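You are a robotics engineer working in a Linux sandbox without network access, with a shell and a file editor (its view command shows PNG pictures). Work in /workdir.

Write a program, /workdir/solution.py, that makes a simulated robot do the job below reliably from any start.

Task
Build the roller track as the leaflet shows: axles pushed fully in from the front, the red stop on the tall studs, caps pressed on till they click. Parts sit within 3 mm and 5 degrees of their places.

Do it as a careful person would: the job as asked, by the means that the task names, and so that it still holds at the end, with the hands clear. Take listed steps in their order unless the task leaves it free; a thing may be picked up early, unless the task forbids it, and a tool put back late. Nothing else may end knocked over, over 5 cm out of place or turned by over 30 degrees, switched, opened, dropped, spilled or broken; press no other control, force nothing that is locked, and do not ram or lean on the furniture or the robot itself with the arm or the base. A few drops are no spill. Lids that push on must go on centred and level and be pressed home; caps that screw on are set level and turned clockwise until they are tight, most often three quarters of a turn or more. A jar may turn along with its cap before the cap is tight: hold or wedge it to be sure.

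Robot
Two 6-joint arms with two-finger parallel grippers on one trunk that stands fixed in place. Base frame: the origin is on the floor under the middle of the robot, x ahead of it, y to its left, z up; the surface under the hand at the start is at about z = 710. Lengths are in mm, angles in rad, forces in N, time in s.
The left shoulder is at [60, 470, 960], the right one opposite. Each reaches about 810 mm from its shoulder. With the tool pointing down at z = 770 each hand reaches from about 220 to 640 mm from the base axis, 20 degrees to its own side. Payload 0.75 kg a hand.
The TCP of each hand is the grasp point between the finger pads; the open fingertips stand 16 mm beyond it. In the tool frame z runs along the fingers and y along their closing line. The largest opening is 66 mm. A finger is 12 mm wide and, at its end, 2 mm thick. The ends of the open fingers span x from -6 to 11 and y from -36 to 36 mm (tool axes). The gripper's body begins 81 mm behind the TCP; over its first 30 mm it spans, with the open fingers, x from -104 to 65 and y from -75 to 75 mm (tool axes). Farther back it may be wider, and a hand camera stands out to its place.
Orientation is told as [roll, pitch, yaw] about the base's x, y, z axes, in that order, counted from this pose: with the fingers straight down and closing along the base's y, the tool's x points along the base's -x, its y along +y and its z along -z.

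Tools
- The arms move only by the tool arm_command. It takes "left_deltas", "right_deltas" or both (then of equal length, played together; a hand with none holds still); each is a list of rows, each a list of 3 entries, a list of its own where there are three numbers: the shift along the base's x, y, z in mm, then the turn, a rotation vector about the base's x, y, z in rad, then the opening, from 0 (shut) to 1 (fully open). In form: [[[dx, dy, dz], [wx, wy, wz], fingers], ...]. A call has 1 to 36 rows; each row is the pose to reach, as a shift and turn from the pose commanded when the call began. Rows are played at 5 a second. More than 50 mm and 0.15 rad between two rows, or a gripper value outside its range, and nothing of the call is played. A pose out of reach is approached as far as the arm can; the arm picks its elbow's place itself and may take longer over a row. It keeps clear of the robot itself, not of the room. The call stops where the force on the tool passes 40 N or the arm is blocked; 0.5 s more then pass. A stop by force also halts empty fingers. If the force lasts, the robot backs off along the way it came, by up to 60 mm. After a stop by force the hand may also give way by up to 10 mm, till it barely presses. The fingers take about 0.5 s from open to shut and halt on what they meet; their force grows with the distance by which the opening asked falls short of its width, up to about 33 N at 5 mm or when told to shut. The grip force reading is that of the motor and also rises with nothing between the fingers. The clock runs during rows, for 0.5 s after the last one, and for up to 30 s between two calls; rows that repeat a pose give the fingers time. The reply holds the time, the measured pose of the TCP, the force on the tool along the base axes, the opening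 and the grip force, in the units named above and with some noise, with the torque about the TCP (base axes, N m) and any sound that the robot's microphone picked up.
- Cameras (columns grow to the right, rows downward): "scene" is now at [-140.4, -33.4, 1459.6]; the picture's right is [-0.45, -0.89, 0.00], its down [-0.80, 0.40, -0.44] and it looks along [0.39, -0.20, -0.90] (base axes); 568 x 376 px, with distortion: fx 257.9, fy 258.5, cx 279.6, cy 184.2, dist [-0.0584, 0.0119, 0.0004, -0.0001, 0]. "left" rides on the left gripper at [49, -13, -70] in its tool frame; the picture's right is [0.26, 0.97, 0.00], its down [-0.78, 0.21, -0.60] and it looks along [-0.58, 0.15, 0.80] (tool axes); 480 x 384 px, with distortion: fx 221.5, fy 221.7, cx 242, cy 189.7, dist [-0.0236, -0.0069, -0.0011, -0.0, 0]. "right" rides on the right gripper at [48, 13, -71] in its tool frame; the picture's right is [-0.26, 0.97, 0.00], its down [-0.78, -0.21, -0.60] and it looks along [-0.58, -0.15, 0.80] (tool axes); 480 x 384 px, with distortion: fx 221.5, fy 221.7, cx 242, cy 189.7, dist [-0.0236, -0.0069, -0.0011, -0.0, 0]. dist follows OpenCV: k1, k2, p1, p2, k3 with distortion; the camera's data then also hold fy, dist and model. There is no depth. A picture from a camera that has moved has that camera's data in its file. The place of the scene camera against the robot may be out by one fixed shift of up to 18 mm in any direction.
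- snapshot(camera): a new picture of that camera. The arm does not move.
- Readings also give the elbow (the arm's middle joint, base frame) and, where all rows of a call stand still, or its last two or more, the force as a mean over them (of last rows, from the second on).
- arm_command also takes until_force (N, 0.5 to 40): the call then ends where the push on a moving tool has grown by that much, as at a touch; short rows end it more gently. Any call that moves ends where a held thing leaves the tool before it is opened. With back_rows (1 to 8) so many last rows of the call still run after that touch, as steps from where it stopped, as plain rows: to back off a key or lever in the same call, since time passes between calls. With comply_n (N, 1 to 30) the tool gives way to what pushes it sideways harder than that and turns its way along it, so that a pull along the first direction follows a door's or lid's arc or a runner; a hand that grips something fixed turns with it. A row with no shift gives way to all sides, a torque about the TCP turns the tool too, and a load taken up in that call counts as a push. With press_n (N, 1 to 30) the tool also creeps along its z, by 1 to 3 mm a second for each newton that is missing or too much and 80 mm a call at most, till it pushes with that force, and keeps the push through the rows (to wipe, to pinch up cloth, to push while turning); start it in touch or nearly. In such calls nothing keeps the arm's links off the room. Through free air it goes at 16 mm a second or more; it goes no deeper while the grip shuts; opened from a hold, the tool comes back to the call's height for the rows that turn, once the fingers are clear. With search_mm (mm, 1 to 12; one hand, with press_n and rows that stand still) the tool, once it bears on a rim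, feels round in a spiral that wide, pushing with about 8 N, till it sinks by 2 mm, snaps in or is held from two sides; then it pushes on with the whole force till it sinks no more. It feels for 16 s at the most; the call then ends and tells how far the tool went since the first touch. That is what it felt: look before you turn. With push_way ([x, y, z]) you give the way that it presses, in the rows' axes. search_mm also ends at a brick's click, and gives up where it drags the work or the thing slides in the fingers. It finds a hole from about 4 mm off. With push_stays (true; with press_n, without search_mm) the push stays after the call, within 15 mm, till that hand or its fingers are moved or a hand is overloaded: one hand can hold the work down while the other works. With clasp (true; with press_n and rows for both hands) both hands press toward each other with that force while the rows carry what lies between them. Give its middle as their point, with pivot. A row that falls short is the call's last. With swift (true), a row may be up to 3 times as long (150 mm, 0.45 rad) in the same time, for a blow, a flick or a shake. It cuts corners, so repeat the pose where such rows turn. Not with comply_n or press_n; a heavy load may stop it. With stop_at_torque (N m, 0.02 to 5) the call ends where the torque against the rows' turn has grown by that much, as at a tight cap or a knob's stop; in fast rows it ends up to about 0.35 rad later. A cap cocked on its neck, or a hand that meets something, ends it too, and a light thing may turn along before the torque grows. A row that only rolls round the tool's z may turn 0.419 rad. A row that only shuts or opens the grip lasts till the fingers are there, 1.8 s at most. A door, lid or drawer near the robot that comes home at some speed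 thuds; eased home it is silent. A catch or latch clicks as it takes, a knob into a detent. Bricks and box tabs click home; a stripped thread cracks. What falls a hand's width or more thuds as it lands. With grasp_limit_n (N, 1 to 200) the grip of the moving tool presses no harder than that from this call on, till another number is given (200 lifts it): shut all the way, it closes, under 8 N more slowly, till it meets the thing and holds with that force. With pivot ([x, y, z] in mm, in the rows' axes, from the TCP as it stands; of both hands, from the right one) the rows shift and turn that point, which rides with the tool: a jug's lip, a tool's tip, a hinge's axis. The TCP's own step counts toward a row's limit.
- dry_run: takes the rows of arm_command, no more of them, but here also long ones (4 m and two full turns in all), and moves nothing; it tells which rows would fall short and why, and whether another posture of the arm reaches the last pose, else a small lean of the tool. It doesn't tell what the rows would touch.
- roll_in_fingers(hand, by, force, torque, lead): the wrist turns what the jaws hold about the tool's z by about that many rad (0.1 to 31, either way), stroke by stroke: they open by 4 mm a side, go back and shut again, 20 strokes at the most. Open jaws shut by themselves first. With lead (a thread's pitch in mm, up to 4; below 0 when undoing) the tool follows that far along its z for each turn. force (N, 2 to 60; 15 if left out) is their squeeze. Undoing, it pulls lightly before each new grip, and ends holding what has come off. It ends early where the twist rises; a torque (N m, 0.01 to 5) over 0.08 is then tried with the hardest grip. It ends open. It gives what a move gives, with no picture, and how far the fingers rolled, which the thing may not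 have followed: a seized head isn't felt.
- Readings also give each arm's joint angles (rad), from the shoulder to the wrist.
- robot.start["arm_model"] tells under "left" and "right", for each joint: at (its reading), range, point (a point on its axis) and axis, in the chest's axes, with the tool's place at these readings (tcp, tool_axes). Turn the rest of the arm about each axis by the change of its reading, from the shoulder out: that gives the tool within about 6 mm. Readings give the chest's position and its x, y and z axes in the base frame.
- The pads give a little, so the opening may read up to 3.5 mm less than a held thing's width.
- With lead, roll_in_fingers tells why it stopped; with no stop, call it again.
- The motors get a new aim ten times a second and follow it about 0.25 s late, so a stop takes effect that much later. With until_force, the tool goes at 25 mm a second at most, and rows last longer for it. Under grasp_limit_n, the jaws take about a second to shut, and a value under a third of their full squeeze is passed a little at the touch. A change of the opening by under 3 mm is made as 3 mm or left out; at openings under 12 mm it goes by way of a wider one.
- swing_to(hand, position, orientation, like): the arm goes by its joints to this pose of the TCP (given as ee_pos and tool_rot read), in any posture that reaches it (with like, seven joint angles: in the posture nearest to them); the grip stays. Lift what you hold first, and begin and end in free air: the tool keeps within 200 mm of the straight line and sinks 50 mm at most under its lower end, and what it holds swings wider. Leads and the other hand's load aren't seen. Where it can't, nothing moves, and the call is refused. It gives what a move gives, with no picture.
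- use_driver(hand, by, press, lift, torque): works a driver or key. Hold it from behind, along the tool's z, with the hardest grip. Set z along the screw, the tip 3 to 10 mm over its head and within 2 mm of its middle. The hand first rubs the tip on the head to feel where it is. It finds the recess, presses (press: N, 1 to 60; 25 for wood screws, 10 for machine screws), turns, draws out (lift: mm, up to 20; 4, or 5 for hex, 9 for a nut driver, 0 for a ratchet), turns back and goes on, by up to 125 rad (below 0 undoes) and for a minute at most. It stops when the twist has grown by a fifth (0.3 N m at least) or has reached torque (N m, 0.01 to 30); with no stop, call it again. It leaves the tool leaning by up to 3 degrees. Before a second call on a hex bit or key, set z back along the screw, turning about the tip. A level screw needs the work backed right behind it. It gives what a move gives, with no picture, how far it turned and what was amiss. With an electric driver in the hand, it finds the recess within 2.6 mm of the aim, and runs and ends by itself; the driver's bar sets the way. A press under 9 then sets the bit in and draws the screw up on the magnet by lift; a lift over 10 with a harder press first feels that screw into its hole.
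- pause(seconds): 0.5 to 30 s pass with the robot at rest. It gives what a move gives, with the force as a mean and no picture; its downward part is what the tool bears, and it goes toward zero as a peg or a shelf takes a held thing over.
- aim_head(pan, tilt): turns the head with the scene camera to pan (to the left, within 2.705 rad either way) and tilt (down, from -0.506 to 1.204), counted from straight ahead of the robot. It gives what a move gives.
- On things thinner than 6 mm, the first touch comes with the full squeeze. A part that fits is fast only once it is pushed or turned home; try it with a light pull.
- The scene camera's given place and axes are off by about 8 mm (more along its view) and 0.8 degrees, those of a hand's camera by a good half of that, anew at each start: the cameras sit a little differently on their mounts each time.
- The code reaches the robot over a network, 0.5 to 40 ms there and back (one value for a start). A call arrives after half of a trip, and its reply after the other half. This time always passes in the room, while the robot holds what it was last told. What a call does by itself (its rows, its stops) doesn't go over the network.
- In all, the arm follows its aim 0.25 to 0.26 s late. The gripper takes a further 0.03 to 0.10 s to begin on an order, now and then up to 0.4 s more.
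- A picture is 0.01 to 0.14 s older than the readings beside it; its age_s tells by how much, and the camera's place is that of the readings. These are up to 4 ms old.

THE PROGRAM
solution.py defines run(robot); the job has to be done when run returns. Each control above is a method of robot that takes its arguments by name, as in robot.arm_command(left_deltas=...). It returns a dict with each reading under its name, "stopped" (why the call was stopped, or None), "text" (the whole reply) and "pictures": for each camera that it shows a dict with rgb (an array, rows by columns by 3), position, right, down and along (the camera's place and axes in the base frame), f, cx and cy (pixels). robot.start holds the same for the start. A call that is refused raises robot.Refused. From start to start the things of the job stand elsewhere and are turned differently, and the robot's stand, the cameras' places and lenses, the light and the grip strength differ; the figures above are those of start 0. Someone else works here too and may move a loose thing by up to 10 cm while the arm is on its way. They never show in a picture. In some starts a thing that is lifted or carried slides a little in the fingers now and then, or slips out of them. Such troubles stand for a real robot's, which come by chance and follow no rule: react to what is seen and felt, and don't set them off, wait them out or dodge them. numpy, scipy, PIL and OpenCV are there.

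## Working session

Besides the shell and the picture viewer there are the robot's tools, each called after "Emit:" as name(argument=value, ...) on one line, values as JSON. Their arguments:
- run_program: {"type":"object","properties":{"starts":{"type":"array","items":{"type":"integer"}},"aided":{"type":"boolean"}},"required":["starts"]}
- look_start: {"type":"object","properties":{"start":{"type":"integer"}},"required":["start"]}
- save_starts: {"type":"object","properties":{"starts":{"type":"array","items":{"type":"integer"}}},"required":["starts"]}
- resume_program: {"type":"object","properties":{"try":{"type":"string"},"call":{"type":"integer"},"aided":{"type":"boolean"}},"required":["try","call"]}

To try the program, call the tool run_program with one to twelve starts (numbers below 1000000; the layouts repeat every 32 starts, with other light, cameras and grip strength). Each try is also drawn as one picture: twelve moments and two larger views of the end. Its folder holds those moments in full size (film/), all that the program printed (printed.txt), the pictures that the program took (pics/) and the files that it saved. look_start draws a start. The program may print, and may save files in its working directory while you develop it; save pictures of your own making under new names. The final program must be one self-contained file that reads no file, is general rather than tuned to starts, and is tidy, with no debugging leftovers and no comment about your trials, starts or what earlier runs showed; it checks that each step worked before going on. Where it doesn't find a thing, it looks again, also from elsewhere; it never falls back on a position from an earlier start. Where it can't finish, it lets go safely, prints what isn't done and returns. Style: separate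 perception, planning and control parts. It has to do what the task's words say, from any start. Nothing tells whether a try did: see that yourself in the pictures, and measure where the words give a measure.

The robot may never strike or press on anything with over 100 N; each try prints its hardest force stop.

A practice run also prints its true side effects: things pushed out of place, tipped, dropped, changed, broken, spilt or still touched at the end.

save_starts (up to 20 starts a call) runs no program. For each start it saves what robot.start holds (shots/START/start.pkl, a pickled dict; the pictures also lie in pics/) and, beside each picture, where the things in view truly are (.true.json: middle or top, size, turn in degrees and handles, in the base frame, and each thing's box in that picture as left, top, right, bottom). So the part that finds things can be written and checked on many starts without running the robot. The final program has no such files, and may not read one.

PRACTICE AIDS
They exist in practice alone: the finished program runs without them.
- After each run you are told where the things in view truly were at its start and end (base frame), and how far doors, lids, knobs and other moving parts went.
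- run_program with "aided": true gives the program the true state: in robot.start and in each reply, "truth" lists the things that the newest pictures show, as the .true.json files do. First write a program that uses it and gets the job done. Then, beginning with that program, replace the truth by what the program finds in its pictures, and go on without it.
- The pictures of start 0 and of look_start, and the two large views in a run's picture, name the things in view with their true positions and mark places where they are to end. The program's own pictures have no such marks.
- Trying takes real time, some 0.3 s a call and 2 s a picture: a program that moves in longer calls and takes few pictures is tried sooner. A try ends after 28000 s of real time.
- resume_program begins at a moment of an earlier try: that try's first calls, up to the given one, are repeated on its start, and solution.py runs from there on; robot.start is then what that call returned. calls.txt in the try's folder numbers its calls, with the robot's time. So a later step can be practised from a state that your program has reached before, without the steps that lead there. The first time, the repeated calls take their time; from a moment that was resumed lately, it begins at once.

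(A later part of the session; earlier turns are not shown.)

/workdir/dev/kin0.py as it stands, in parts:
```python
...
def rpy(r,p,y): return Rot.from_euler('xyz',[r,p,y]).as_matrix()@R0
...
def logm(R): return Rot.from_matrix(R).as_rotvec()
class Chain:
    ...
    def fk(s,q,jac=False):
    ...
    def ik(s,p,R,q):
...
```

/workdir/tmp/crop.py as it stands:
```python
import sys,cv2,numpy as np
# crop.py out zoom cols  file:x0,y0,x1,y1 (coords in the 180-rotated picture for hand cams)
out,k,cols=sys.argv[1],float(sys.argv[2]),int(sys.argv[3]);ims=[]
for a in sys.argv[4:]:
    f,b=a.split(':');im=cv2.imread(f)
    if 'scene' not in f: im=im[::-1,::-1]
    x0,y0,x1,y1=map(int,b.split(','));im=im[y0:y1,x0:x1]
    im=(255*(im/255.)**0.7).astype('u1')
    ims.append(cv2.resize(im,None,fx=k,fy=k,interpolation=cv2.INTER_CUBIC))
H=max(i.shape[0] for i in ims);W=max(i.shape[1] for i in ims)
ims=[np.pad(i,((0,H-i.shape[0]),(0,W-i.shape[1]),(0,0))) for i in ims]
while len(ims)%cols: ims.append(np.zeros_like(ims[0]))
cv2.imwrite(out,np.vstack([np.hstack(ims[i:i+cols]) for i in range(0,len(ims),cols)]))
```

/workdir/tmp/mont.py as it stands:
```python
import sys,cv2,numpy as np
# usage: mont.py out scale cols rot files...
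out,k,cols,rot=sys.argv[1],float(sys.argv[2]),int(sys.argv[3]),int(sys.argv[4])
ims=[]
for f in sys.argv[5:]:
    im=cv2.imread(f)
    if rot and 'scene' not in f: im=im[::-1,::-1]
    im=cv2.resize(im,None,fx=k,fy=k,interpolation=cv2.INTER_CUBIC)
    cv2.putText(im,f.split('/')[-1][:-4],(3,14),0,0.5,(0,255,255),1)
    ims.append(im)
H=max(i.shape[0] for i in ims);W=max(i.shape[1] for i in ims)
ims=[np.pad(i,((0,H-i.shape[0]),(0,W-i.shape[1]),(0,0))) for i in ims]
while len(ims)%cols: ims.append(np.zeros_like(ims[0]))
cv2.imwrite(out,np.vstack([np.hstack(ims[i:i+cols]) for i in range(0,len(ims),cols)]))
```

```bash
cd /workdir; cat > tmp/an2.py <<'E'
import sys,pickle,numpy as np
sys.path.insert(0,'dev');from kin0 import *
np.set_printoptions(precision=1,suppress=True,linewidth=200)
for s in (1,10,12):
  D=pickle.load(open(f'runs/005_start{s}/log.pkl','rb'));st=D['start'];pe={'left':0,'right':0};t0=0
  for l in D['log']:
    if l['kind']!='move':continue
    h=l['h'];r=l['r'];e=np.degrees(np.linalg.norm(logm(l['R']@rpy(*r[h+'_tool_rot']).T)))
    extra=[x for x in r['text'].split('\n') if not x.startswith(('left','right','chest','head','time'))]
    if (e>8 and pe[h]<8) or extra: print(s,h,'dt',round(r['time']-t0,1),'e',round(e),l['p'],r[h+'_ee_pos'],r[h+'_tool_rot'],r[h+'_joint angles'],r['stopped'],extra)
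    pe[h]=e;t0=r['time']
E
python3 tmp/an2.py | cut -c1-420 | head -30
```

```text
1 right dt 2.1 e 124 [ 415.2 -338.8  868.6] [420.8, -156.0, 869.6] [-0.394, 0.103, -2.784] [0.567, 0.436, 0.0, 1.672, 0.471, 0.902, 3.058] None []
1 left dt 4.2 e 45 [340.5   5.5 895.8] [356.7, 31.8, 895.7] [0.008, 0.066, 2.257] [0.974, 0.63, 0.0, 1.183, 0.002, 1.26, -3.054] None []
10 right dt 2.8 e 93 [ 486.2 -152.6  895.5] [410.7, -282.2, 900.5] [-0.564, -0.121, 2.859] [0.23, 0.164, 0.0, 2.04, 0.731, 0.88, -3.058] None []
10 left dt 1.3 e 150 [479.5  81.8 873.9] [431.2, -11.0, 869.9] [-0.344, 0.145, 1.934] [1.014, 0.88, 0.0, 0.859, -0.33, 1.211, 3.058] None []
12 left dt 1.4 e 147 [425.8  26.9 879.8] [446.5, -8.2, 850.6] [-0.153, 0.223, 2.066] [0.93, 0.901, 0.0, 0.86, -0.133, 1.141, 3.054] None []
```

```bash
cd /workdir; cat > dev/a_math.py <<'E'
import cv2
import numpy as np
from scipy.spatial import ConvexHull
from scipy.spatial.transform import Rotation

X, Y, Z = np.eye(3)
DEG = np.pi / 180


def norm(v):
    return float(np.linalg.norm(v))


def unit(v):
    return np.asarray(v, float) / norm(v)


def rot(w):
    """Rotation matrix of a rotation vector."""
    return cv2.Rodrigues(np.asarray(w, float))[0]


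def rotvec(r):
    return Rotation.from_matrix(r).as_rotvec()


def pose(p=(0, 0, 0), r=None):
    t = np.eye(4)
    t[:3, 3] = p
    if r is not None:
        t[:3, :3] = r
    return t


def inv(t):
    return pose(-t[:3, 3] @ t[:3, :3], t[:3, :3].T)


def apply(t, points):
    return np.asarray(points, float) @ t[:3, :3].T + t[:3, 3]


def nudged(t, step):
    """The pose shifted by step[:3] and turned about its own origin by step[3:], in its parent's axes."""
    return pose(t[:3, 3] + step[:3], rot(step[3:]) @ t[:3, :3])


def shifted(t, shift):
    return pose(t[:3, 3] + shift, t[:3, :3])


def gap(goal, t):
    """The step for which nudged(t, step) is the goal."""
    return np.r_[goal[:3, 3] - t[:3, 3], rotvec(goal[:3, :3] @ t[:3, :3].T)]


def spread(mm, deg):
    """Covariance of a pose from its standard deviations."""
    return np.diag(np.r_[np.ones(3) * mm, np.ones(3) * deg * DEG] ** 2)
E
cat > dev/b_solids.py <<'E'
from a_math import *


class Solid:
    """A convex piece of one colour, with points sampled along its edges."""

    def __init__(self, corners, colour, traced=True):
        self.corners = np.array(corners, float)
        self.colour, self.traced = colour, traced
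        hull = ConvexHull(self.corners)
        planes, face = np.unique(hull.equations.round(4) + 0.0, axis=0, return_inverse=True)
        self.normals, self.offsets = planes[:, :3], planes[:, 3]
        self.centre = (self.corners.max(0) + self.corners.min(0)) / 2
        self.radius = np.linalg.norm(self.corners - self.centre, axis=1).max()
        points, tangents, faces = [], [], []
        for i, j, k in ((i, j, k) for i, near in enumerate(hull.neighbors) for k, j in enumerate(near) if j > i):
            if self.normals[face[i]] @ self.normals[face[j]] > 0.9999:
                continue
            a, b = self.corners[np.delete(hull.simplices[i], k)]
            n = int(norm(b - a) / 1.5) + 1
            points += [a + (b - a) * (s + 0.5) / n for s in range(n)]
            tangents += [unit(b - a)] * n
            faces += [(face[i], face[j])] * n
        self.points, self.tangents, self.faces = np.array(points), np.array(tangents), np.array(faces)
        first, second = self.normals[self.faces[:, 0]], self.normals[self.faces[:, 1]]
        self.outward = first + second
        self.sharp = (first * second).sum(1) < 0.3

    def outline(self, eye):
        """Indices of the edge points seen from the eye, and which of them are creases."""
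        facing = (self.normals @ eye + self.offsets > 0)[self.faces]
        crease = facing.all(1) & self.sharp
        seen = np.flatnonzero((facing[:, 0] != facing[:, 1]) | crease)
        return seen, crease[seen]

    def hit(self, eye, rays):
        """Distance along each unit ray to the solid; infinite where it misses."""
        distance = np.full(len(rays), np.inf)
        to_centre = self.centre - eye
        near = np.flatnonzero(to_centre @ to_centre - np.maximum(rays @ to_centre, 0) ** 2 < self.radius ** 2)
        if len(near):
            slope = rays[near] @ self.normals.T
            t = -(self.normals @ eye + self.offsets) / np.where(np.abs(slope) < 1e-9, 1e-9, slope)
            enter = np.where(slope < 0, t, -np.inf).max(1)
            leave = np.where(slope >= 0, t, np.inf).min(1)
            distance[near] = np.where((enter < leave) & (leave > 0), np.maximum(enter, 0), np.inf)
        return distance

    def clearance(self, points):
        """How far each point lies outside the solid, at the least; negative inside."""
        return (points @ self.normals.T + self.offsets).max(1)


def block(size, centre, colour, traced=True):
    signs = np.array([(x, y, z) for x in (-1, 1) for y in (-1, 1) for z in (-1, 1)])
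    return Solid(signs * np.array(size) / 2 + centre, colour, traced)


def turned(axis, profile, centre, colour, traced=True):
    """A round solid; the profile lists (place along the axis, radius)."""
    sides = 24 if max(r for _, r in profile) > 6 else 12
    u = unit(np.cross(axis, Z if abs(axis[2]) < 0.5 else X))
    angles = np.arange(sides) * 2 * np.pi / sides
    ring = (np.outer(np.cos(angles), u) + np.outer(np.sin(angles), np.cross(axis, u))) / np.sinc(1 / sides)
    return Solid(np.vstack([ring * r + axis * s for s, r in profile]) + centre, colour, traced)


def hole(normal, radius, centre):
    """The dark mouth of a hole, as a thin disc on a face."""
    return turned(normal, [(-0.05, radius), (0.05, radius)], centre, "hole")
E
cat > dev/kit0.py <<'E'
from b_solids import *
G=dict(bx=-42.5,bL=700.,bW=340.,by=0.,pL=316.,pW=124.,pz=12.,sx=48.,sy=143.,sh=63.5,th=86.5,sr=3.0,cx=22.,cw=6.,ch=11.,tw=9.,tH=30.,tS=25.,pitch=40.,cy=0.,
 hr=3.7,ar=3.8,az=24.,axr=3.5,hl=12.,px=0.,py=0.,railL=310.,railW=14.,railH=42.,rolr=15.,rolL=80.,bore=4.,hy=143.,stopx=48.,axL=127.,headr=8.)
def kit(g):
    g=type('g',(),g);c=np.array([g.px,g.py,0])
    s=[block((g.bW,g.bL,12),(g.bx,g.by,-6),'board'),block((g.pW,g.pL,g.pz),c+(0,0,g.pz/2),'plate')]
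    for x in(-g.sx,g.sx):
        for y,h in((g.sy,g.sh),(-g.sy,g.th)): s.append(turned(Z,[(g.pz,g.sr),(h-1.2,g.sr),(h,g.sr-1)],c+(x,y,0),'steel'))
    for x in(-g.cx,g.cx):
        s.append(block((g.cw,6*g.pitch+g.tw,g.ch),c+(x,g.cy,g.pz+g.ch/2),'black'))
        for k in range(-3,4):
            s.append(Solid([c+(x+a*g.cw/2,g.cy+k*g.pitch+b*w,g.pz+z) for a in(-1,1) for b in(-1,1) for w,z in((g.tw/2,g.ch),(g.tw/2,g.tS),(1,g.tH))],'black'))
    return s
def rail(g):
    g=type('g',(),g)
    return [block((g.railW,g.railL,g.railH),(0,0,0),'blue')]+[hole(Z,g.hr,(0,y,g.railH/2)) for y in(-g.hy,g.hy)]+[hole(X,g.ar,(x,(k-2.5)*g.pitch,g.az-21)) for k in range(6) for x in(-g.railW/2,g.railW/2)]
def roller(g):
    g=type('g',(),g);return [turned(X,[(-g.rolL/2,g.rolr),(g.rolL/2,g.rolr)],(0,0,0),'orange')]+[hole(X,g.bore,(x,0,0)) for x in(-g.rolL/2,g.rolL/2)]
def axle(g):
    g=type('g',(),g);L=g.axL/2
    return [turned(X,[(-L,g.headr),(-L+g.hl,g.headr)],(0,0,0),'black'),turned(X,[(-L+g.hl,g.axr),(L-5,g.axr),(L,g.axr-2)],(0,0,0),'steel')]
def stop(g):
    g=type('g',(),g);return [block((20,118,22),(0,0,0),'red')]+[hole(Z,g.hr,(0,y,11)) for y in(-g.stopx,g.stopx)]
def cap(g): return [turned(Z,[(-8.5,9),(6,9),(8.5,6.5)],(0,0,0),'yellow')]
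E
cat > tmp/fing.py <<'E'
import pickle,cv2,numpy as np
D=pickle.load(open('runs/005_start5/log.pkl','rb'))
P=[l for l in D['log'] if l['kind']=='pic']
ims=[]
for l in [P[0],P[2],P[4],P[-5],P[-3],P[-1]]:
    im=l['pic']['rgb'][::-1,::-1,::-1];im=(255*(im/255.)**0.55).astype('u1');im=cv2.resize(im,None,fx=1.1,fy=1.1,interpolation=cv2.INTER_CUBIC)
    cv2.putText(im,str(l['r'][l['h']+'_grip_width']),(3,14),0,0.5,(0,255,255),1);ims.append(im)
cv2.imwrite('tmp/c.png',np.vstack([np.hstack(ims[:3]),np.hstack(ims[3:])]))
E
python3 tmp/fing.py
```

```text
(no output)
```

View /workdir/tmp/c.png

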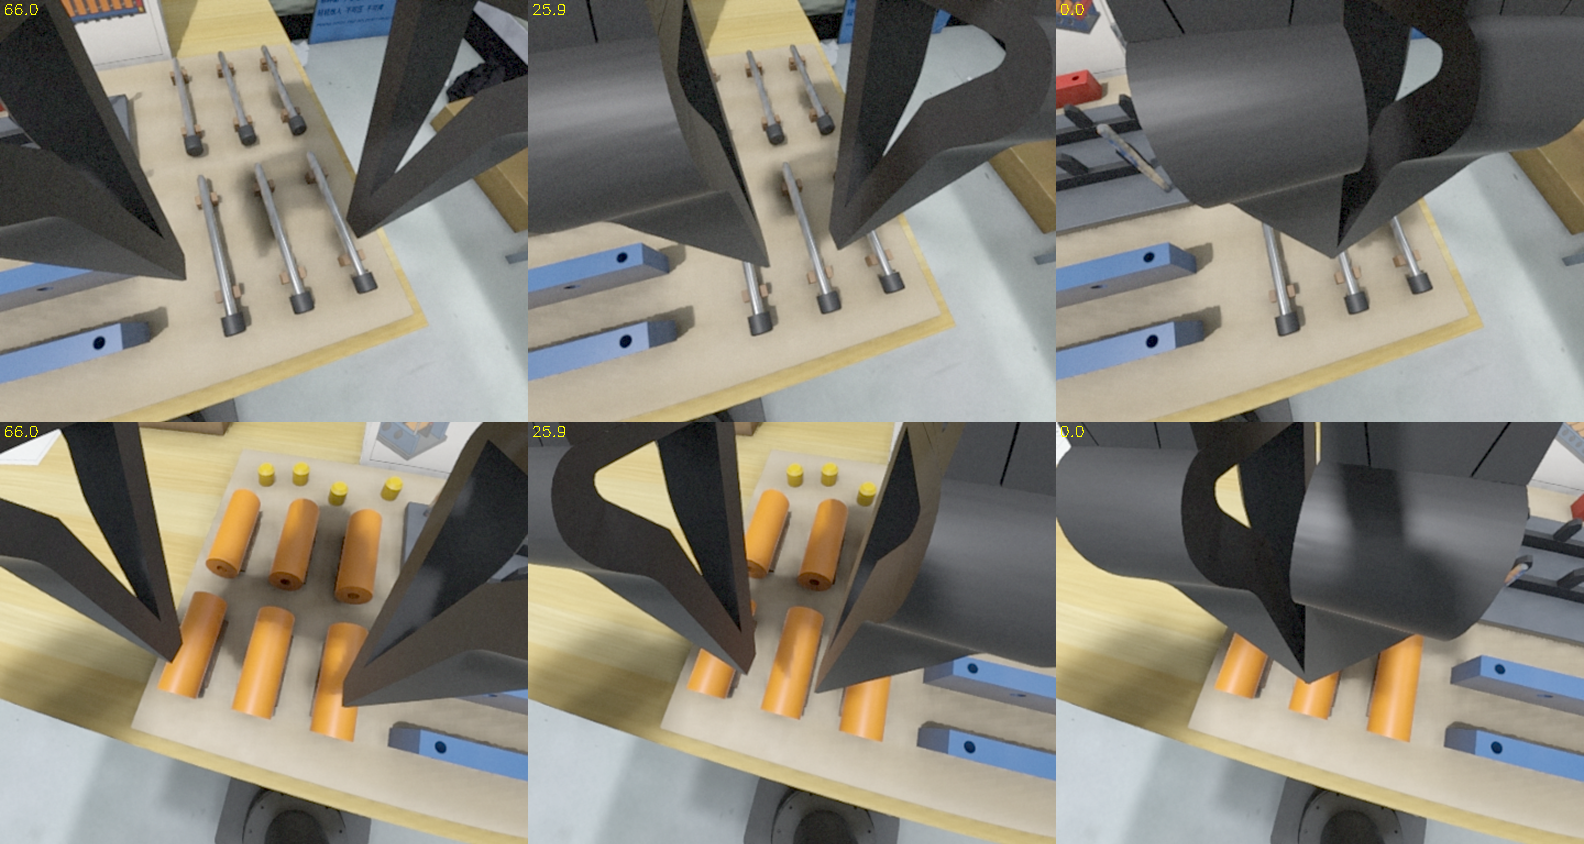

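```bash
cd /workdir; cat > solution.py <<'E'
import numpy as np, time, os, pickle, sys
sys.path.insert(0,'/workdir/dev')
from kin0 import *
np.set_printoptions(precision=1,suppress=True,linewidth=200)
LOG=[]
def run(robot):
    st=robot.start;h='right';ch=Chain(st,h)
    S=dict(qc=np.array(st[h+'_joint angles'])[ch.k],g=1)
    def play(qs,tag):
        p0,R0_=ch.fk(S['qc']);rows=[]
        for q in qs:
            p,R=ch.fk(q);rows.append([list(p-p0),list(logm(R@R0_.T)),S['g']])
        r=robot.arm_command(right_deltas=rows);S['qc']=np.array(qs[-1]);return log(r,tag)
    def log(r,tag):
        q,_=ch.ik(np.array(r[h+'_ee_pos']),rpy(*r[h+'_tool_rot']),np.array(r[h+'_joint angles'])[ch.k])
        q=np.array(r[h+'_joint angles'])[ch.k]
        LOG.append(dict(tag=tag,qc=S['qc'].copy(),q=q,t=r['time'],f=r[h+'_contact_force'],m=r[h+'_moment'],p=r[h+'_ee_pos']));return q
    def to(q,tag,hold=0):
        n=int(np.abs(q-S['qc']).max()/0.05)+1
        return play([S['qc']+(q-S['qc'])*k/n for k in range(1,n+1)]+[q]*hold,tag)
    for p in ([400,-200,900],[480,-80,880],[280,-400,880]):
        q0,_=ch.ik(np.array(p,float),rpy(0,0,0),S['qc'])
        to(q0,'arrive')
        for i in range(4): log(robot.pause(seconds=0.5),'wait')
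        log(robot.pause(seconds=3),'wait')
        if p[0]==400:
            for d in list(range(0,61,6))+list(range(54,-61,-6))+list(range(-54,1,6)): to(q0+d*1e-3*np.array([.5,.5,.5,1,1,1]),'ramp')
        for amp in (1,-1):
            to(q0+amp*np.array([.04,.04,.04,.08,.08,.08]),'off',hold=2)
            qs=[]
            for k in range(10):
                qs+=[q0+(-1)**(k+1)*amp*(1-k/10)*np.array([.02,.03,.03,.05,.05,.05])]*2
            try: play(qs+[q0,q0],'dither')
            except robot.Refused as e: print(e)
    pickle.dump(LOG,open('log.pkl','wb'))
E
cat > tmp/an3.py <<'E'
import pickle,numpy as np,sys
np.set_printoptions(precision=1,suppress=True,linewidth=200)
L=pickle.load(open(sys.argv[1],'rb'));q0=L[0]['qc']
for l in L: print(l['tag'],l['t'],round((l['qc']-q0)[5]*1e3) if l['tag']=='ramp' else '',((l['qc']-l['q'])*1e3).round(0),((l['q']-q0)*1e3).round(0) if l['tag']=='ramp' else '',l['f'])
E
```

```text
(no output)
```

Emit:
run_program(starts=[12,3])

```text
start 12: the program ran to its end; ended at 76 s after 71 calls; force stops 0; side effects: none; picture: runs/006_start12/film.png
truly, at the start (base frame, mm): blue side rail middle [308.0, -155.0, 743.0], turned -90.0 degrees; blue side rail middle [356.0, -155.0, 743.0], turned -90.0 degrees; orange roller middle [339.0, 161.0, 737.0], turned -90.0 degrees; headed axle middle [354.0, -370.0, 734.0], turned -90.0 degrees; orange roller middle [339.0, 103.0, 737.0], turned -90.0 degrees; headed axle middle [354.0, -420.0, 734.0], turned -90.0 degrees; orange roller middle [339.0, 45.0, 737.0], turned -90.0 degrees; headed axle middle [354.0, -470.0, 734.0], turned -90.0 degrees; orange roller middle [451.0, 161.0, 737.0], turned -90.0 degrees; headed axle middle [506.0, -370.0, 734.0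], turned -90.0 degrees; orange roller middle [451.0, 103.0, 737.0], turned -90.0 degrees; headed axle middle [506.0, -420.0, 734.0], turned -90.0 degrees; orange roller middle [451.0, 45.0, 737.0], turned -90.0 degrees; headed axle middle [506.0, -470.0, 734.0], turned -90.0 degrees; red end stop middle [571.0, -155.0, 733.0], turned -90.0 degrees; yellow stud cap middle [549.0, 165.0, 730.0], turned -90.0 degrees
truly, at the end (base frame, mm): blue side rail middle [308.0, -155.0, 743.0], turned -90.0 degrees; blue side rail middle [356.0, -155.0, 743.0], turned -90.0 degrees; orange roller middle [339.0, 161.0, 737.0], turned -90.0 degrees; headed axle middle [354.0, -370.0, 734.0], turned -90.0 degrees; orange roller middle [339.0, 103.0, 737.0], turned -90.0 degrees; headed axle middle [354.0, -420.0, 734.0], turned -90.0 degrees; orange roller middle [339.0, 45.0, 737.0], turned -90.0 degrees; headed axle middle [354.0, -470.0, 734.0], turned -90.0 degrees; orange roller middle [451.0, 161.0, 737.0], turned -90.0 degrees; headed axle middle [506.0, -370.0, 734.0], turned -90.0 degrees; orange roller middle [451.0, 103.0, 737.0], turned -90.0 degrees; headed axle middle [506.0, -420.0, 734.0], turned -90.0 degrees; orange roller middle [451.0, 45.0, 737.0], turned -90.0 degrees; headed axle middle [506.0, -470.0, 734.0], turned -90.0 degrees; red end stop middle [571.0, -155.0, 733.0], turned -90.0 degrees; yellow stud cap middle [549.0, 165.0, 730.0], turned -90.0 degrees
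row 1 steps farther than a row can; nothing moved
row 1 steps farther than a row can; nothing moved
row 1 steps farther than a row can; nothing moved
row 1 steps farther than a row can; nothing moved
row 1 steps farther than a row can; nothing moved
row 1 steps farther than a row can; nothing moved

start 3: the program ran to its end; ended at 76 s after 71 calls; force stops 0; side effects: none; picture: runs/006_start3/film.png
truly, at the start (base frame, mm): blue side rail middle [358.0, -205.0, 743.0], turned -90.0 degrees; blue side rail middle [406.0, -205.0, 743.0], turned -90.0 degrees; orange roller middle [389.0, 111.0, 737.0], turned -90.0 degrees; headed axle middle [404.0, -420.0, 734.0], turned -90.0 degrees; orange roller middle [389.0, 53.0, 737.0], turned -90.0 degrees; headed axle middle [404.0, -470.0, 734.0], turned -90.0 degrees; orange roller middle [388.0, -5.0, 737.0], turned -90.0 degrees; headed axle middle [404.0, -520.0, 734.0], turned -90.0 degrees; orange roller middle [501.0, 111.0, 737.0], turned -90.0 degrees; headed axle middle [556.0, -420.0, 734.0], turned -90.0 degrees; orange roller middle [501.0, 53.0, 737.0], turned -90.0 degrees; headed axle middle [556.0, -470.0, 734.0], turned -90.0 degrees; orange roller middle [500.0, -5.0, 737.0], turned -90.0 degrees; headed axle middle [556.0, -520.0, 734.0], turned -90.0 degrees; red end stop middle [621.0, -205.0, 733.0], turned -90.0 degrees; yellow stud cap middle [599.0, 115.0, 730.0], turned -90.0 degrees
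truly, at the end (base frame, mm): blue side rail middle [358.0, -205.0, 743.0], turned -90.0 degrees; blue side rail middle [406.0, -205.0, 743.0], turned -90.0 degrees; orange roller middle [389.0, 111.0, 737.0], turned -90.0 degrees; headed axle middle [404.0, -420.0, 734.0], turned -90.0 degrees; orange roller middle [389.0, 53.0, 737.0], turned -90.0 degrees; headed axle middle [404.0, -470.0, 734.0], turned -90.0 degrees; orange roller middle [388.0, -5.0, 737.0], turned -90.0 degrees; headed axle middle [404.0, -520.0, 734.0], turned -90.0 degrees; orange roller middle [501.0, 111.0, 737.0], turned -90.0 degrees; headed axle middle [556.0, -420.0, 734.0], turned -90.0 degrees; orange roller middle [501.0, 53.0, 737.0], turned -90.0 degrees; headed axle middle [556.0, -470.0, 734.0], turned -90.0 degrees; orange roller middle [500.0, -5.0, 737.0], turned -90.0 degrees; headed axle middle [556.0, -520.0, 734.0], turned -90.0 degrees; red end stop middle [621.0, -205.0, 733.0], turned -90.0 degrees; yellow stud cap middle [599.0, 115.0, 730.0], turned -90.0 degrees
row 1 steps farther than a row can; nothing moved
row 1 steps farther than a row can; nothing moved
row 1 steps farther than a row can; nothing moved
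row 1 steps farther than a row can; nothing moved
row 1 steps farther than a row can; nothing moved
row 1 steps farther than a row can; nothing moved
```

```bash
cd /workdir; python3 tmp/an3.py runs/006_start12/log.pkl;  python3 tmp/an3.py runs/006_start3/log.pkl | awk 'NR%2==0'
```

```text
arrive 2.3  [-4. 26. -9. -2. -3.  0.]  [-0.1, 0.5, 2.8]
wait 3.4  [-3. 24. -9. -2. -3.  0.]  [0.1, 0.8, 2.7]
wait 4.4  [ -3.  24. -11.  -2.  -1.   0.]  [1.3, 0.8, 2.2]
wait 5.4  [ -3.  24. -11.  -2.  -1.   0.]  [0.4, -0.8, 2.2]
wait 6.4  [ -3.  24. -11.  -2.  -1.   0.]  [-0.6, 0.7, 1.7]
wait 9.9  [ -3.  22. -13.  -2.  -1.   0.]  [-0.8, 0.2, 1.0]
ramp 10.6 0 [ -3.  22. -13.  -2.  -1.   0.] [  3. -22.  13.   2.   1.  -0.] [0.4, 0.3, 2.4]
ramp 11.5 6 [  0.  25. -15.  -1.   8.   1.] [  3. -22.  18.   7.  -2.   5.] [0.2, 0.0, 1.7]
ramp 12.2 12 [  0.  25. -14.   0.  11.   0.] [  6. -19.  20.  12.   1.  12.] [-0.2, 0.4, 1.3]
ramp 12.9 18 [  1.  21. -11.  -6.   6.   6.] [  8. -12.  20.  24.  12.  12.] [-0.8, -0.4, 0.8]
ramp 13.7 24 [  4.  22. -10.  -6.  11.   6.] [  8. -10.  22.  30.  13.  18.] [0.4, -1.2, 2.2]
ramp 14.4 30 [ 2. 22. -8.  0. 11.  7.] [13. -7. 23. 30. 19. 23.] [0.5, 0.7, 1.7]
ramp 15.1 36 [ 1. 21. -5. -1.  9.  1.] [17. -3. 23. 37. 27. 35.] [1.0, 0.0, 2.2]
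ramp 15.8 42 [  4.  24. -13.  -3.  13.   7.] [17. -3. 34. 45. 29. 35.] [0.2, -0.4, 1.7]
ramp 16.6 48 [  2.  22. -10.  -3.  10.   8.] [22.  2. 34. 51. 38. 40.] [0.5, 0.1, 1.4]
ramp 17.4 54 [ 0. 21. -7.  0.  7.  5.] [27.  6. 34. 54. 47. 49.] [-1.2, -0.6, 0.9]
ramp 18.1 60 [ 1. 24. -7. -3. 10.  4.] [29.  6. 37. 63. 50. 56.] [0.0, -0.1, 1.2]
ramp 18.9 54 [ -2.  21. -10.  -5.   2.  -2.] [29.  6. 37. 59. 52. 56.] [-1.8, -1.4, 0.7]
ramp 19.6 48 [ -1.  17. -13.  -4.  -4.  -1.] [25.  7. 37. 52. 52. 49.] [-3.9, -3.7, -0.2]
ramp 20.4 42 [ -3.  14. -16.  -5.  -5.   0.] [24.  7. 37. 47. 47. 42.] [-3.0, -2.0, 0.1]
ramp 21.1 36 [  1.  11. -18.  -6.  -0.   3.] [17.  7. 36. 42. 36. 33.] [-0.5, -0.9, -0.5]
ramp 21.9 30 [  0.   8. -19.  -5.   4.   4.] [15.  7. 34. 35. 26. 26.] [0.3, 0.7, -1.0]
ramp 22.6 24 [  2.   5. -17.  -9.  -2.   1.] [10.  7. 29. 33. 26. 23.] [-2.6, -1.7, -1.8]
ramp 23.3 18 [ -1.   2. -20.  -5.   3.  -1.] [10.  7. 29. 23. 15. 19.] [-0.3, -0.7, -1.0]
ramp 24.1 12 [ -2.  -1. -17.  -5.  -3.   1.] [ 8.  7. 23. 17. 15. 11.] [-2.5, -1.2, -2.0]
ramp 25.0 6 [  0.  -4. -17.  -6.   3.   4.] [ 3.  7. 20. 12.  3.  2.] [3.7, 2.1, -1.1]
ramp 25.7 0 [  3.  -6. -18. -10.  -3.   3.] [-3.  6. 18. 10.  3. -3.] [-0.6, 0.6, -2.6]
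ramp 26.4 -6 [  3.  -9. -21.  -8.   3.   4.] [ -6.   6.  18.   2.  -9. -10.] [0.2, 0.3, -1.6]
ramp 27.2 -12 [  2. -12. -19. -12.  -1.   7.] [ -8.   6.  13.  -0. -11. -19.] [-0.3, 0.1, -2.2]
ramp 27.9 -18 [  1. -15. -20.  -8.   2.   4.] [-10.   6.  11. -10. -20. -22.] [-0.1, 0.9, -3.3]
ramp 28.7 -24 [  1. -18. -16. -12.   5.   9.] [-13.   6.   4. -12. -29. -33.] [1.3, 1.6, -2.3]
ramp 29.4 -30 [  0. -21. -17.  -7.  -0.   3.] [-15.   6.   2. -23. -30. -33.] [0.5, -0.2, -2.5]
ramp 30.1 -36 [  4. -20. -17. -13.   5.  11.] [-22.   2.  -1. -23. -41. -47.] [0.6, 0.9, -2.0]
ramp 30.8 -42 [  2. -23. -15. -12.  -1.   8.] [-23.   2.  -6. -30. -41. -50.] [0.4, 0.4, -2.2]
ramp 31.5 -48 [  1. -17. -18. -10.  10.   4.] [-25.  -7.  -6. -38. -58. -52.] [2.6, 2.7, -1.5]
ramp 32.3 -54 [ -2. -20. -17.  -9.   2.   2.] [-25.  -7. -10. -45. -56. -56.] [0.8, 0.4, -3.4]
ramp 33.0 -60 [ -1. -23. -17.  -9.  -4.   3.] [-29.  -7. -13. -51. -56. -63.] [0.2, 0.3, -3.7]
ramp 33.7 -54 [  2. -19. -14.  -3.   2.   9.] [-29.  -8. -13. -51. -56. -63.] [0.1, 0.4, -3.5]
ramp 34.4 -48 [  5. -16. -11.  -4.   8.  11.] [-29.  -8. -13. -44. -56. -59.] [4.0, 1.9, -2.1]
ramp 35.1 -42 [  6. -13.  -8.  -5.  11.  12.] [-27.  -8. -13. -37. -53. -54.] [2.9, 2.7, -0.8]
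ramp 35.9 -36 [  5. -10.  -5.  -6.   6.  11.] [-23.  -8. -13. -30. -42. -47.] [3.9, 2.5, -0.2]
ramp 36.6 -30 [ 7. -7. -3. -6.  7.  8.] [-22.  -8. -12. -24. -37. -38.] [3.1, 2.8, -0.5]
ramp 37.3 -24 [ 6. -4. -6. -5. 13. 12.] [-18.  -8.  -6. -19. -37. -36.] [3.6, 2.3, -0.7]
ramp 38.0 -18 [ 6.  1. -4. -4.  5. 11.] [-15. -10.  -5. -14. -23. -29.] [3.5, 2.5, 0.1]
ramp 38.7 -12 [ 5.  4. -5. -3.  8.  9.] [-11. -10.  -1.  -9. -20. -21.] [3.1, 1.9, -0.1]
ramp 39.5 -6 [ 5.  7. -7. -3. 10.  4.] [ -8. -10.   4.  -3. -16. -10.] [2.6, 1.3, 0.2]
ramp 40.2 0 [  6.  10. -11.  -5.  13.  10.] [ -6. -10.  11.   5. -13. -10.] [1.6, 2.1, 0.5]
off 41.5  [  1.  24. -11.   1.   7.   1.]  [-0.6, -0.8, 1.3]
off 43.2  [  1. -26.  -9. -14.  -3.   7.]  [0.7, 0.4, -2.2]
arrive 47.4  [  4.  25. -49.  -3.  28.  10.]  [-8.5, -8.2, -0.5]
wait 48.4  [  4.  24. -45.  -5.  26.  10.]  [-8.3, -7.0, -1.2]
wait 49.4  [  4.  24. -43.  -5.  26.  10.]  [-6.5, -7.1, -0.5]
wait 50.4  [  4.  24. -43.  -5.  26.  10.]  [-7.6, -8.0, -1.2]
wait 51.4  [  4.  24. -42.  -5.  26.  10.]  [-6.4, -6.7, 0.1]
wait 54.9  [  4.  22. -40.  -5.  24.  10.]  [-4.2, -4.5, -0.1]
off 56.2  [  4.  34. -51.   3.  31.   5.]  [-0.9, -1.1, 0.4]
off 58.0  [  1.  -4. -73.  -8.  39.  -3.]  [8.9, 7.5, -0.5]
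arrive 65.7  [  3.  10.   5.  -9. -18.  12.]  [5.0, 1.1, -0.6]
wait 66.7  [  3.  12.   3.  -9. -18.  12.]  [2.4, 1.7, -2.3]
wait 67.7  [  3.  12.   3.  -9. -18.  12.]  [1.6, 0.5, -1.3]
wait 68.8  [  3.  12.   3.  -9. -18.  12.]  [2.4, 0.6, -1.6]
wait 69.8  [  3.  12.   3.  -9. -18.  12.]  [2.1, -0.1, -2.7]
wait 73.3  [  4.  13.   3.  -9. -18.  12.]  [1.0, 0.7, -1.7]
off 74.6  [  8.  41.  -1.  -6. -16.   8.]  [-0.4, 0.3, 1.7]
off 76.3  [  8.  10.  -7. -24. -26.  25.]  [0.5, 0.8, -2.6]
wait 3.5  [ 3. 21. -4. -8. -3.  9.]  [0.4, 0.4, 3.3]
wait 5.6  [ 3. 21. -6. -8. -3. 10.]  [0.1, 0.6, 2.7]
wait 10.1  [ 3. 19. -8. -4. -1. 10.]  [1.4, 1.3, 2.0]
ramp 11.5 6 [ 4. 17. -6. -3. -0.  8.] [ -1. -14.   9.   9.   6.  -2.] [-3.1, -1.8, 0.0]
ramp 13.0 18 [ 1. 17. -4. -0.  3. -1.] [ 8. -8. 13. 18. 15. 19.] [0.0, -0.2, 0.9]
ramp 14.4 30 [-0. 20. -8. -0. 10.  2.] [15. -5. 23. 30. 20. 28.] [0.8, -0.2, 1.3]
ramp 15.9 42 [  3.  22. -13.  -2.   9.   7.] [18. -1. 34. 44. 33. 35.] [1.6, 0.8, 1.3]
ramp 17.4 54 [  3.  21. -10.  -4.   9.   5.] [24.  6. 37. 58. 45. 49.] [-0.5, -0.1, 1.9]
ramp 18.8 54 [ -0.  16. -14.  -4.   2.   1.] [27. 11. 41. 58. 52. 53.] [-0.6, -0.3, 0.4]
ramp 20.3 42 [ -1.  10. -18.  -4.  -3.   0.] [22. 11. 39. 46. 45. 42.] [-2.7, -1.6, -1.0]
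ramp 21.7 30 [ -2.   4. -19.  -7.  -3.   5.] [17. 11. 34. 37. 33. 25.] [-2.7, -1.9, -0.3]
ramp 23.2 18 [ -1.  -2. -21.  -9.  -2.  -3.] [10. 11. 30. 27. 20. 21.] [-1.9, -1.4, -2.1]
ramp 24.9 6 [ -0.  -8. -19.  -9.  -0.   4.] [ 3. 11. 22. 15.  6.  2.] [1.4, 2.1, -0.6]
ramp 26.3 -6 [ -0. -10. -25.  -7.   3.   1.] [-3.  7. 22.  1. -9. -7.] [1.8, 2.4, -2.1]
ramp 27.8 -18 [  1. -15. -24. -10.  -2.   6.] [-10.   6.  15.  -8. -16. -24.] [-0.5, 0.1, -2.3]
ramp 29.2 -30 [ -0. -14. -24. -10.   4.   6.] [-15.  -1.   9. -20. -34. -36.] [1.0, 1.9, -0.9]
ramp 30.6 -42 [ -1. -18. -22.  -8.  -0.   3.] [-20.  -3.   1. -34. -42. -45.] [0.7, 0.7, -3.3]
ramp 32.0 -54 [ -0. -17. -19.  -8.   2.   3.] [-27. -10.  -8. -46. -56. -57.] [2.3, 2.1, -1.8]
ramp 33.5 -54 [  5. -12. -17.  -8.   8.  10.] [-32. -15. -10. -46. -62. -64.] [1.2, 0.7, -2.2]
ramp 35.0 -42 [  4.  -4. -13.  -6.  13.   8.] [-25. -17.  -8. -36. -55. -50.] [4.0, 3.6, -0.6]
ramp 36.4 -30 [ 3.  2. -9. -3.  7.  8.] [-18. -17.  -6. -27. -37. -38.] [3.2, 0.8, 0.6]
ramp 37.9 -18 [  4.   8. -11.  -5.  11.   6.] [-13. -17.   2. -13. -29. -24.] [1.3, 1.4, -0.2]
ramp 39.3 -6 [  3.  14. -14.  -5.   9.  10.] [ -6. -17.  11.  -1. -15. -16.] [-2.0, -1.8, 0.2]
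off 41.3  [  1.  27. -13.  -1.   9.   5.]  [0.1, 0.2, 1.7]
arrive 47.2  [  1.  22. -44.   1.  24.   7.]  [-7.7, -8.0, -1.1]
wait 49.2  [  1.  20. -42.   1.  24.   7.]  [-7.7, -6.8, -1.0]
wait 51.3  [  1.  20. -41.   1.  24.   7.]  [-6.7, -5.9, -0.8]
off 56.1  [ -1.  20. -27.   2.  24.   5.]  [1.1, 1.0, 1.1]
arrive 65.5  [  4.  13.  -2. -12. -18.  14.]  [4.4, 2.0, -0.7]
wait 67.6  [  6.  15.  -6. -12. -16.  14.]  [4.1, 2.2, -0.6]
wait 69.6  [  6.  15.  -7. -12. -16.  14.]  [3.3, 0.7, -1.1]
off 74.4  [  4.  39.  -4.  -7. -16.   7.]  [-1.6, 0.7, 1.6]
```

```bash
cd /workdir
python3 - <<'E'
import pickle,sys,numpy as np
sys.path.insert(0,'dev');from kin0 import *
np.set_printoptions(precision=1,suppress=True,linewidth=200)
L=pickle.load(open('runs/006_start12/log.pkl','rb'));st=pickle.load(open('shots/12/start.pkl','rb'));ch=Chain(st,'right')
print(st['right_ee_pos'],st['right_tool_rot'])
for l in L[5:47]:
    p,R=ch.fk(l['qc']);print((p-[400,-200,900]),np.array(l['p'])-[400,-200,900],np.array(l['p'])-p,(l['q']/(2*np.pi/4096)).round(1))
E
```

```text
[320.4, -149.8, 1040.7] [-0.009, 0.007, 0.002]
[-0. -0. -0.] [-3.4 -0.7  6. ] [-3.4 -0.7  6. ] [ 439.4  216.4 1073.     1.3  754.2  436.8]
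[-0. -0. -0.] [-3.4 -0.8  5.9] [-3.4 -0.8  5.9] [ 439.4  216.4 1073.     1.3  754.2  436.8]
[-3.3  0.4 -2.1] [-4.7 -0.3  4.5] [-1.4 -0.7  6.6] [ 439.4  216.4 1076.3    4.6  752.3  440. ]
[-6.7  0.8 -4.2] [-7.8  0.6  2.3] [-1.1 -0.2  6.5] [ 441.3  218.4 1077.6    7.8  754.2  444.6]
[-10.    1.2  -6.2] [-11.1   0.8  -0.3] [-1.1 -0.4  5.9] [ 442.6  222.9 1077.6   15.6  761.4  444.6]
[-13.4   1.5  -8.2] [-12.5   1.4  -1.7] [ 0.9 -0.1  6.5] [ 442.6  224.3 1078.9   19.6  762.1  448.5]
[-16.7   1.9 -10.2] [-15.4   1.7  -3.3] [ 1.3 -0.2  6.9] [ 445.9  226.2 1079.5   19.6  766.   451.8]
[-20.1   2.2 -12.1] [-19.    2.6  -4.9] [1.1 0.4 7.2] [ 448.5  228.8 1079.5   24.1  771.2  459.6]
[-23.5   2.5 -14. ] [-22.6   1.4  -7.8] [ 0.9 -1.1  6.2] [ 448.5  228.8 1086.7   29.3  772.5  459.6]
[-26.9   2.8 -15.8] [-26.1   2.7  -9.4] [ 0.8 -0.1  6.4] [ 451.8  232.1 1086.7   33.2  778.4  462.8]
[-30.3   3.1 -17.6] [-29.8   3.5 -11.1] [0.5 0.4 6.5] [ 455.   234.7 1086.7   35.2  784.2  468.7]
[-33.7   3.3 -19.4] [-32.7   3.7 -11.9] [1.  0.4 7.5] [ 456.3  234.7 1088.7   41.1  786.2  473.3]
[-30.3   3.1 -17.6] [-32.5   2.8 -12.1] [-2.2 -0.3  5.5] [ 456.3  234.7 1088.7   38.5  787.5  473.3]
[-26.9   2.8 -15.8] [-30.8   1.3 -12.2] [-3.9 -1.5  3.6] [ 453.7  235.3 1088.7   33.9  787.5  468.7]
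[-23.5   2.5 -14. ] [-28.6   0.4 -12.3] [-5.1 -2.1  1.7] [ 453.1  235.3 1088.7   30.6  784.2  464.2]
[-20.1   2.2 -12.1] [-24.   -0.6 -12.1] [-3.9 -2.8 -0. ] [ 448.5  235.3 1088.    27.4  777.1  458.3]
[-16.7   1.9 -10.2] [-21.   -0.7 -11.7] [-4.3 -2.6 -1.5] [ 447.2  235.3 1086.7   22.8  770.5  453.7]
[-13.4   1.5  -8.2] [-18.5  -1.4 -10.7] [-5.1 -2.9 -2.5] [ 443.9  235.3 1083.5   21.5  770.5  451.8]
[-10.    1.2  -6.2] [-15.2  -1.4 -10.7] [-5.2 -2.6 -4.5] [ 443.9  235.3 1083.5   15.   763.4  449.2]
[-6.7  0.8 -4.2] [-12.6  -2.   -9.3] [-5.9 -2.8 -5.1] [ 442.6  235.3 1079.5   11.1  763.4  443.9]
[-3.3  0.4 -2.1] [-7.9 -2.2 -8.5] [-4.6 -2.6 -6.4] [ 439.4  235.3 1077.6    7.8  755.6  438.1]
[-0. -0. -0.] [-5.7 -4.  -7.9] [-5.7 -4.  -7.9] [ 435.5  234.7 1076.3    6.5  755.6  434.8]
[ 3.3 -0.4  2.1] [-2.1 -4.1 -7.7] [-5.4 -3.7 -9.8] [ 433.5  234.7 1076.3    1.3  747.7  430.3]
[ 6.6 -0.9  4.3] [ 0.7 -4.4 -6.3] [ -5.9  -3.5 -10.6] [ 432.2  234.7 1073.     0.   746.4  424.4]
[ 9.9 -1.4  6.5] [ 3.7 -5.1 -5.7] [ -6.2  -3.7 -12.2] [ 430.9  234.7 1071.7   -6.5  740.6  422.4]
[13.2 -1.8  8.8] [ 8.  -4.  -3.7] [ -5.2  -2.2 -12.5] [ 428.9  234.7 1067.2   -7.8  734.7  415.3]
[16.5 -2.3 11.1] [10.4 -5.  -2.6] [ -6.1  -2.7 -13.7] [ 427.6  234.7 1065.9  -15.   734.   415.3]
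[19.8 -2.9 13.4] [14.7 -6.2 -1. ] [ -5.1  -3.3 -14.4] [ 423.1  232.1 1063.9  -15.   726.9  406.1]
[23.  -3.4 15.8] [17.5 -6.2  0.9] [ -5.5  -2.8 -14.9] [ 422.4  232.1 1060.6  -19.6  726.9  404.2]
[26.2 -4.  18.2] [22.1 -5.4  5.2] [ -4.1  -1.4 -13. ] [ 421.1  226.2 1060.6  -24.8  715.8  402.9]
[29.5 -4.6 20.6] [23.5 -6.4  6.3] [ -6.   -1.8 -14.3] [ 421.1  226.2 1058.   -29.3  717.1  400.3]
[32.7 -5.2 23.1] [25.9 -7.8  7.1] [ -6.8  -2.6 -16. ] [ 418.5  226.2 1056.1  -33.2  717.1  395.7]
[29.5 -4.6 20.6] [25.9 -7.4  7.4] [ -3.6  -2.8 -13.2] [ 418.5  225.6 1056.1  -33.2  717.1  395.7]
[26.2 -4.  18.2] [25.2 -6.4  7.9] [ -1.   -2.4 -10.3] [ 418.5  225.6 1056.1  -28.7  717.1  398.3]
[23.  -3.4 15.8] [23.6 -5.3  7.8] [ 0.6 -1.9 -8. ] [ 419.8  225.6 1056.1  -24.1  719.   401.6]
[19.8 -2.9 13.4] [20.2 -4.7  7.6] [ 0.4 -1.8 -5.8] [ 422.4  225.6 1056.1  -19.6  726.2  406.1]
[16.5 -2.3 11.1] [17.4 -3.8  7.1] [ 0.9 -1.5 -4. ] [ 423.1  225.6 1056.7  -15.6  729.5  412. ]
[13.2 -1.8  8.8] [14.7 -3.   5.8] [ 1.5 -1.2 -3. ] [ 425.7  225.6 1060.6  -12.4  729.5  413.3]
[ 9.9 -1.4  6.5] [11.3 -3.2  5.4] [ 1.4 -1.8 -1.1] [ 427.6  224.3 1061.3   -9.1  738.6  417.9]
[ 6.6 -0.9  4.3] [ 7.7 -2.6  4.3] [ 1.1 -1.7 -0. ] [ 430.3  224.3 1063.9   -5.9  740.6  423.1]
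[ 3.3 -0.4  2.1] [ 4.3 -1.8  2.8] [ 1.  -1.4  0.7] [ 432.2  224.3 1067.2   -2.   743.2  430.3]
[-0. -0. -0.] [ 0.4 -1.5  0.8] [ 0.4 -1.5  0.8] [ 433.5  224.3 1071.7    3.3  745.1  430.3]
```

```bash
cd /workdir; python3 - <<'E'
import pickle,sys,numpy as np
sys.path.insert(0,'dev');from kin0 import *
np.set_printoptions(precision=2,suppress=True,linewidth=200)
for s in (12,3):
    L=pickle.load(open(f'runs/006_start{s}/log.pkl','rb'));st=pickle.load(open(f'shots/{s}/start.pkl','rb'));ch=Chain(st,'right')
    T=[];E=[]
    for l in L:
        p,R,J,_=ch.fk(l['q'],True);tau=J.T@np.r_[np.array(l['f'])/1000,l['m']];T.append(tau);E.append(l['qc']-l['q'])
    T=np.array(T);E=np.array(E);k=slice(5,49)
    for j in range(6):
        a=np.polyfit(T[k,j],E[k,j]*1e3,1);print(s,j,'mrad per Nm',a,'corr',np.corrcoef(T[k,j],E[k,j])[0,1].round(2),'tau range',T[k,j].min().round(2),T[k,j].max().round(2))
    if s==12: print(np.c_[T[5:49:2],E[5:49:2]*1e3]);print(T[49:])
E
```

```text
12 0 mrad per Nm [-2.09  1.68] corr -0.15 tau range -0.46 0.37
12 1 mrad per Nm [-17.03   5.7 ] corr -0.82 tau range -1.14 1.8
12 2 mrad per Nm [ -3.83 -13.45] corr -0.7 tau range -1.59 1.86
12 3 mrad per Nm [-15.12  -5.01] corr -0.41 tau range -0.23 0.19
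12 4 mrad per Nm [-6.79  3.48] corr -0.64 tau range -1.11 1.09
12 5 mrad per Nm [-8.13  4.96] corr -0.06 tau range -0.07 0.06
[[  0.31  -0.31  -0.03   0.11   0.19  -0.03  -2.99  21.72 -13.44  -1.5   -1.08   0.03]
 [ -0.03  -0.74  -0.52  -0.05  -0.04  -0.02   0.01  24.72 -15.44  -0.5    7.92   1.03]
 [  0.12  -0.43  -0.07   0.01   0.04  -0.03   1.01  20.72 -11.44  -5.5    5.92   6.03]
 [  0.1   -0.95  -0.9    0.02  -0.33  -0.01   2.01  21.72  -8.44   0.5   10.92   7.03]
 [ -0.2   -0.78  -0.48  -0.08  -0.04   0.02   4.01  23.72 -13.44  -2.5   12.92   7.03]
 [  0.17  -0.43   0.06   0.08   0.13  -0.04   0.01  20.72  -7.44   0.5    6.92   5.03]
 [  0.06  -0.13   0.57   0.02   0.46  -0.    -1.99  20.72 -10.44  -4.5    1.92  -1.97]
 [  0.23   0.35   1.29   0.06   0.85  -0.04  -2.99  13.72 -16.44  -4.5   -5.08   0.03]
 [  0.12   0.47   0.13   0.05  -0.05   0.02   0.01   7.72 -19.44  -4.5    3.92   4.03]
 [ -0.17   0.63   0.64  -0.07   0.29   0.02  -0.99   1.72 -20.44  -4.5    2.92  -0.97]
 [ -0.26   0.24  -1.03  -0.11  -0.79  -0.03   0.01  -4.28 -17.44  -5.5    2.92   4.03]
 [  0.03   0.8    0.46   0.06   0.07   0.02   3.01  -9.28 -21.44  -7.5    2.92   4.03]
 [  0.32   1.55   0.89   0.19   0.05   0.02   1.01 -15.28 -20.44  -7.5    1.92   4.03]
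 [ -0.22   1.26   0.78  -0.04   0.13   0.02   0.01 -21.28 -17.44  -6.5   -0.08   3.03]
 [ -0.02   1.01   0.51   0.08  -0.03   0.06   2.01 -23.28 -15.44 -11.5   -1.08   8.03]
 [ -0.1    1.46   0.69   0.    -0.15   0.03  -1.99 -20.28 -17.44  -8.5    1.92   2.03]
 [  0.09   1.45   0.82   0.09  -0.12   0.04   2.01 -19.28 -14.44  -2.5    1.92   9.03]
 [  0.22   0.08  -1.08   0.03  -0.84  -0.01   6.01 -13.28  -8.44  -4.5   10.92  12.03]
 [  0.17  -0.14  -1.31   0.02  -0.97   0.01   7.01  -7.28  -3.44  -5.5    6.92   8.03]
 [  0.01  -0.39  -1.5   -0.11  -0.97  -0.07   6.01   0.72  -4.44  -3.5    4.92  11.03]
 [ -0.22  -0.43  -1.14  -0.16  -0.75  -0.03   5.01   6.72  -7.44  -2.5    9.92   4.03]
 [ -0.03  -0.61  -0.15  -0.12   0.06  -0.04   1.01  23.72 -11.44   1.5    6.92   1.03]]
[[-0.19  1.06  2.62 -0.1   2.19  0.04]
 [ 0.31  1.4   2.63  0.05  2.02 -0.03]
 [-0.45  0.93  2.16 -0.2   1.8  -0.01]
 [-0.38  1.46  2.71 -0.18  2.11 -0.03]
 [-0.33  0.59  1.94 -0.14  1.77 -0.  ]
 [-0.26  0.49  1.34 -0.11  1.18 -0.  ]
 [-0.04 -0.25  0.05 -0.06  0.11 -0.03]
 [ 0.12 -0.38 -2.21 -0.02 -2.19 -0.01]
 [-0.07 -0.11 -1.67 -0.12 -0.88 -0.04]
 [ 0.19  0.25 -0.58  0.14 -0.62  0.01]
 [-0.03  0.08 -0.42 -0.01 -0.43  0.03]
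 [-0.04  0.08 -0.67 -0.03 -0.6  -0.  ]
 [-0.17  0.38 -0.2  -0.13 -0.49 -0.  ]
 [ 0.12  0.25 -0.09 -0.   -0.28 -0.04]
 [ 0.1  -0.49 -0.42  0.06 -0.08 -0.02]
 [ 0.13  0.77  0.61  0.16  0.07  0.04]]
3 0 mrad per Nm [-2.92  1.48] corr -0.28 tau range -0.58 0.41
3 1 mrad per Nm [-15.13   5.79] corr -0.85 tau range -1.2 1.57
3 2 mrad per Nm [ -4.03 -15.81] corr -0.53 tau range -1.59 1.51
3 3 mrad per Nm [-15.36  -5.44] corr -0.47 tau range -0.27 0.22
3 4 mrad per Nm [-8.58  2.96] corr -0.7 tau range -1.15 0.78
3 5 mrad per Nm [-60.82   4.93] corr -0.35 tau range -0.06 0.06
```

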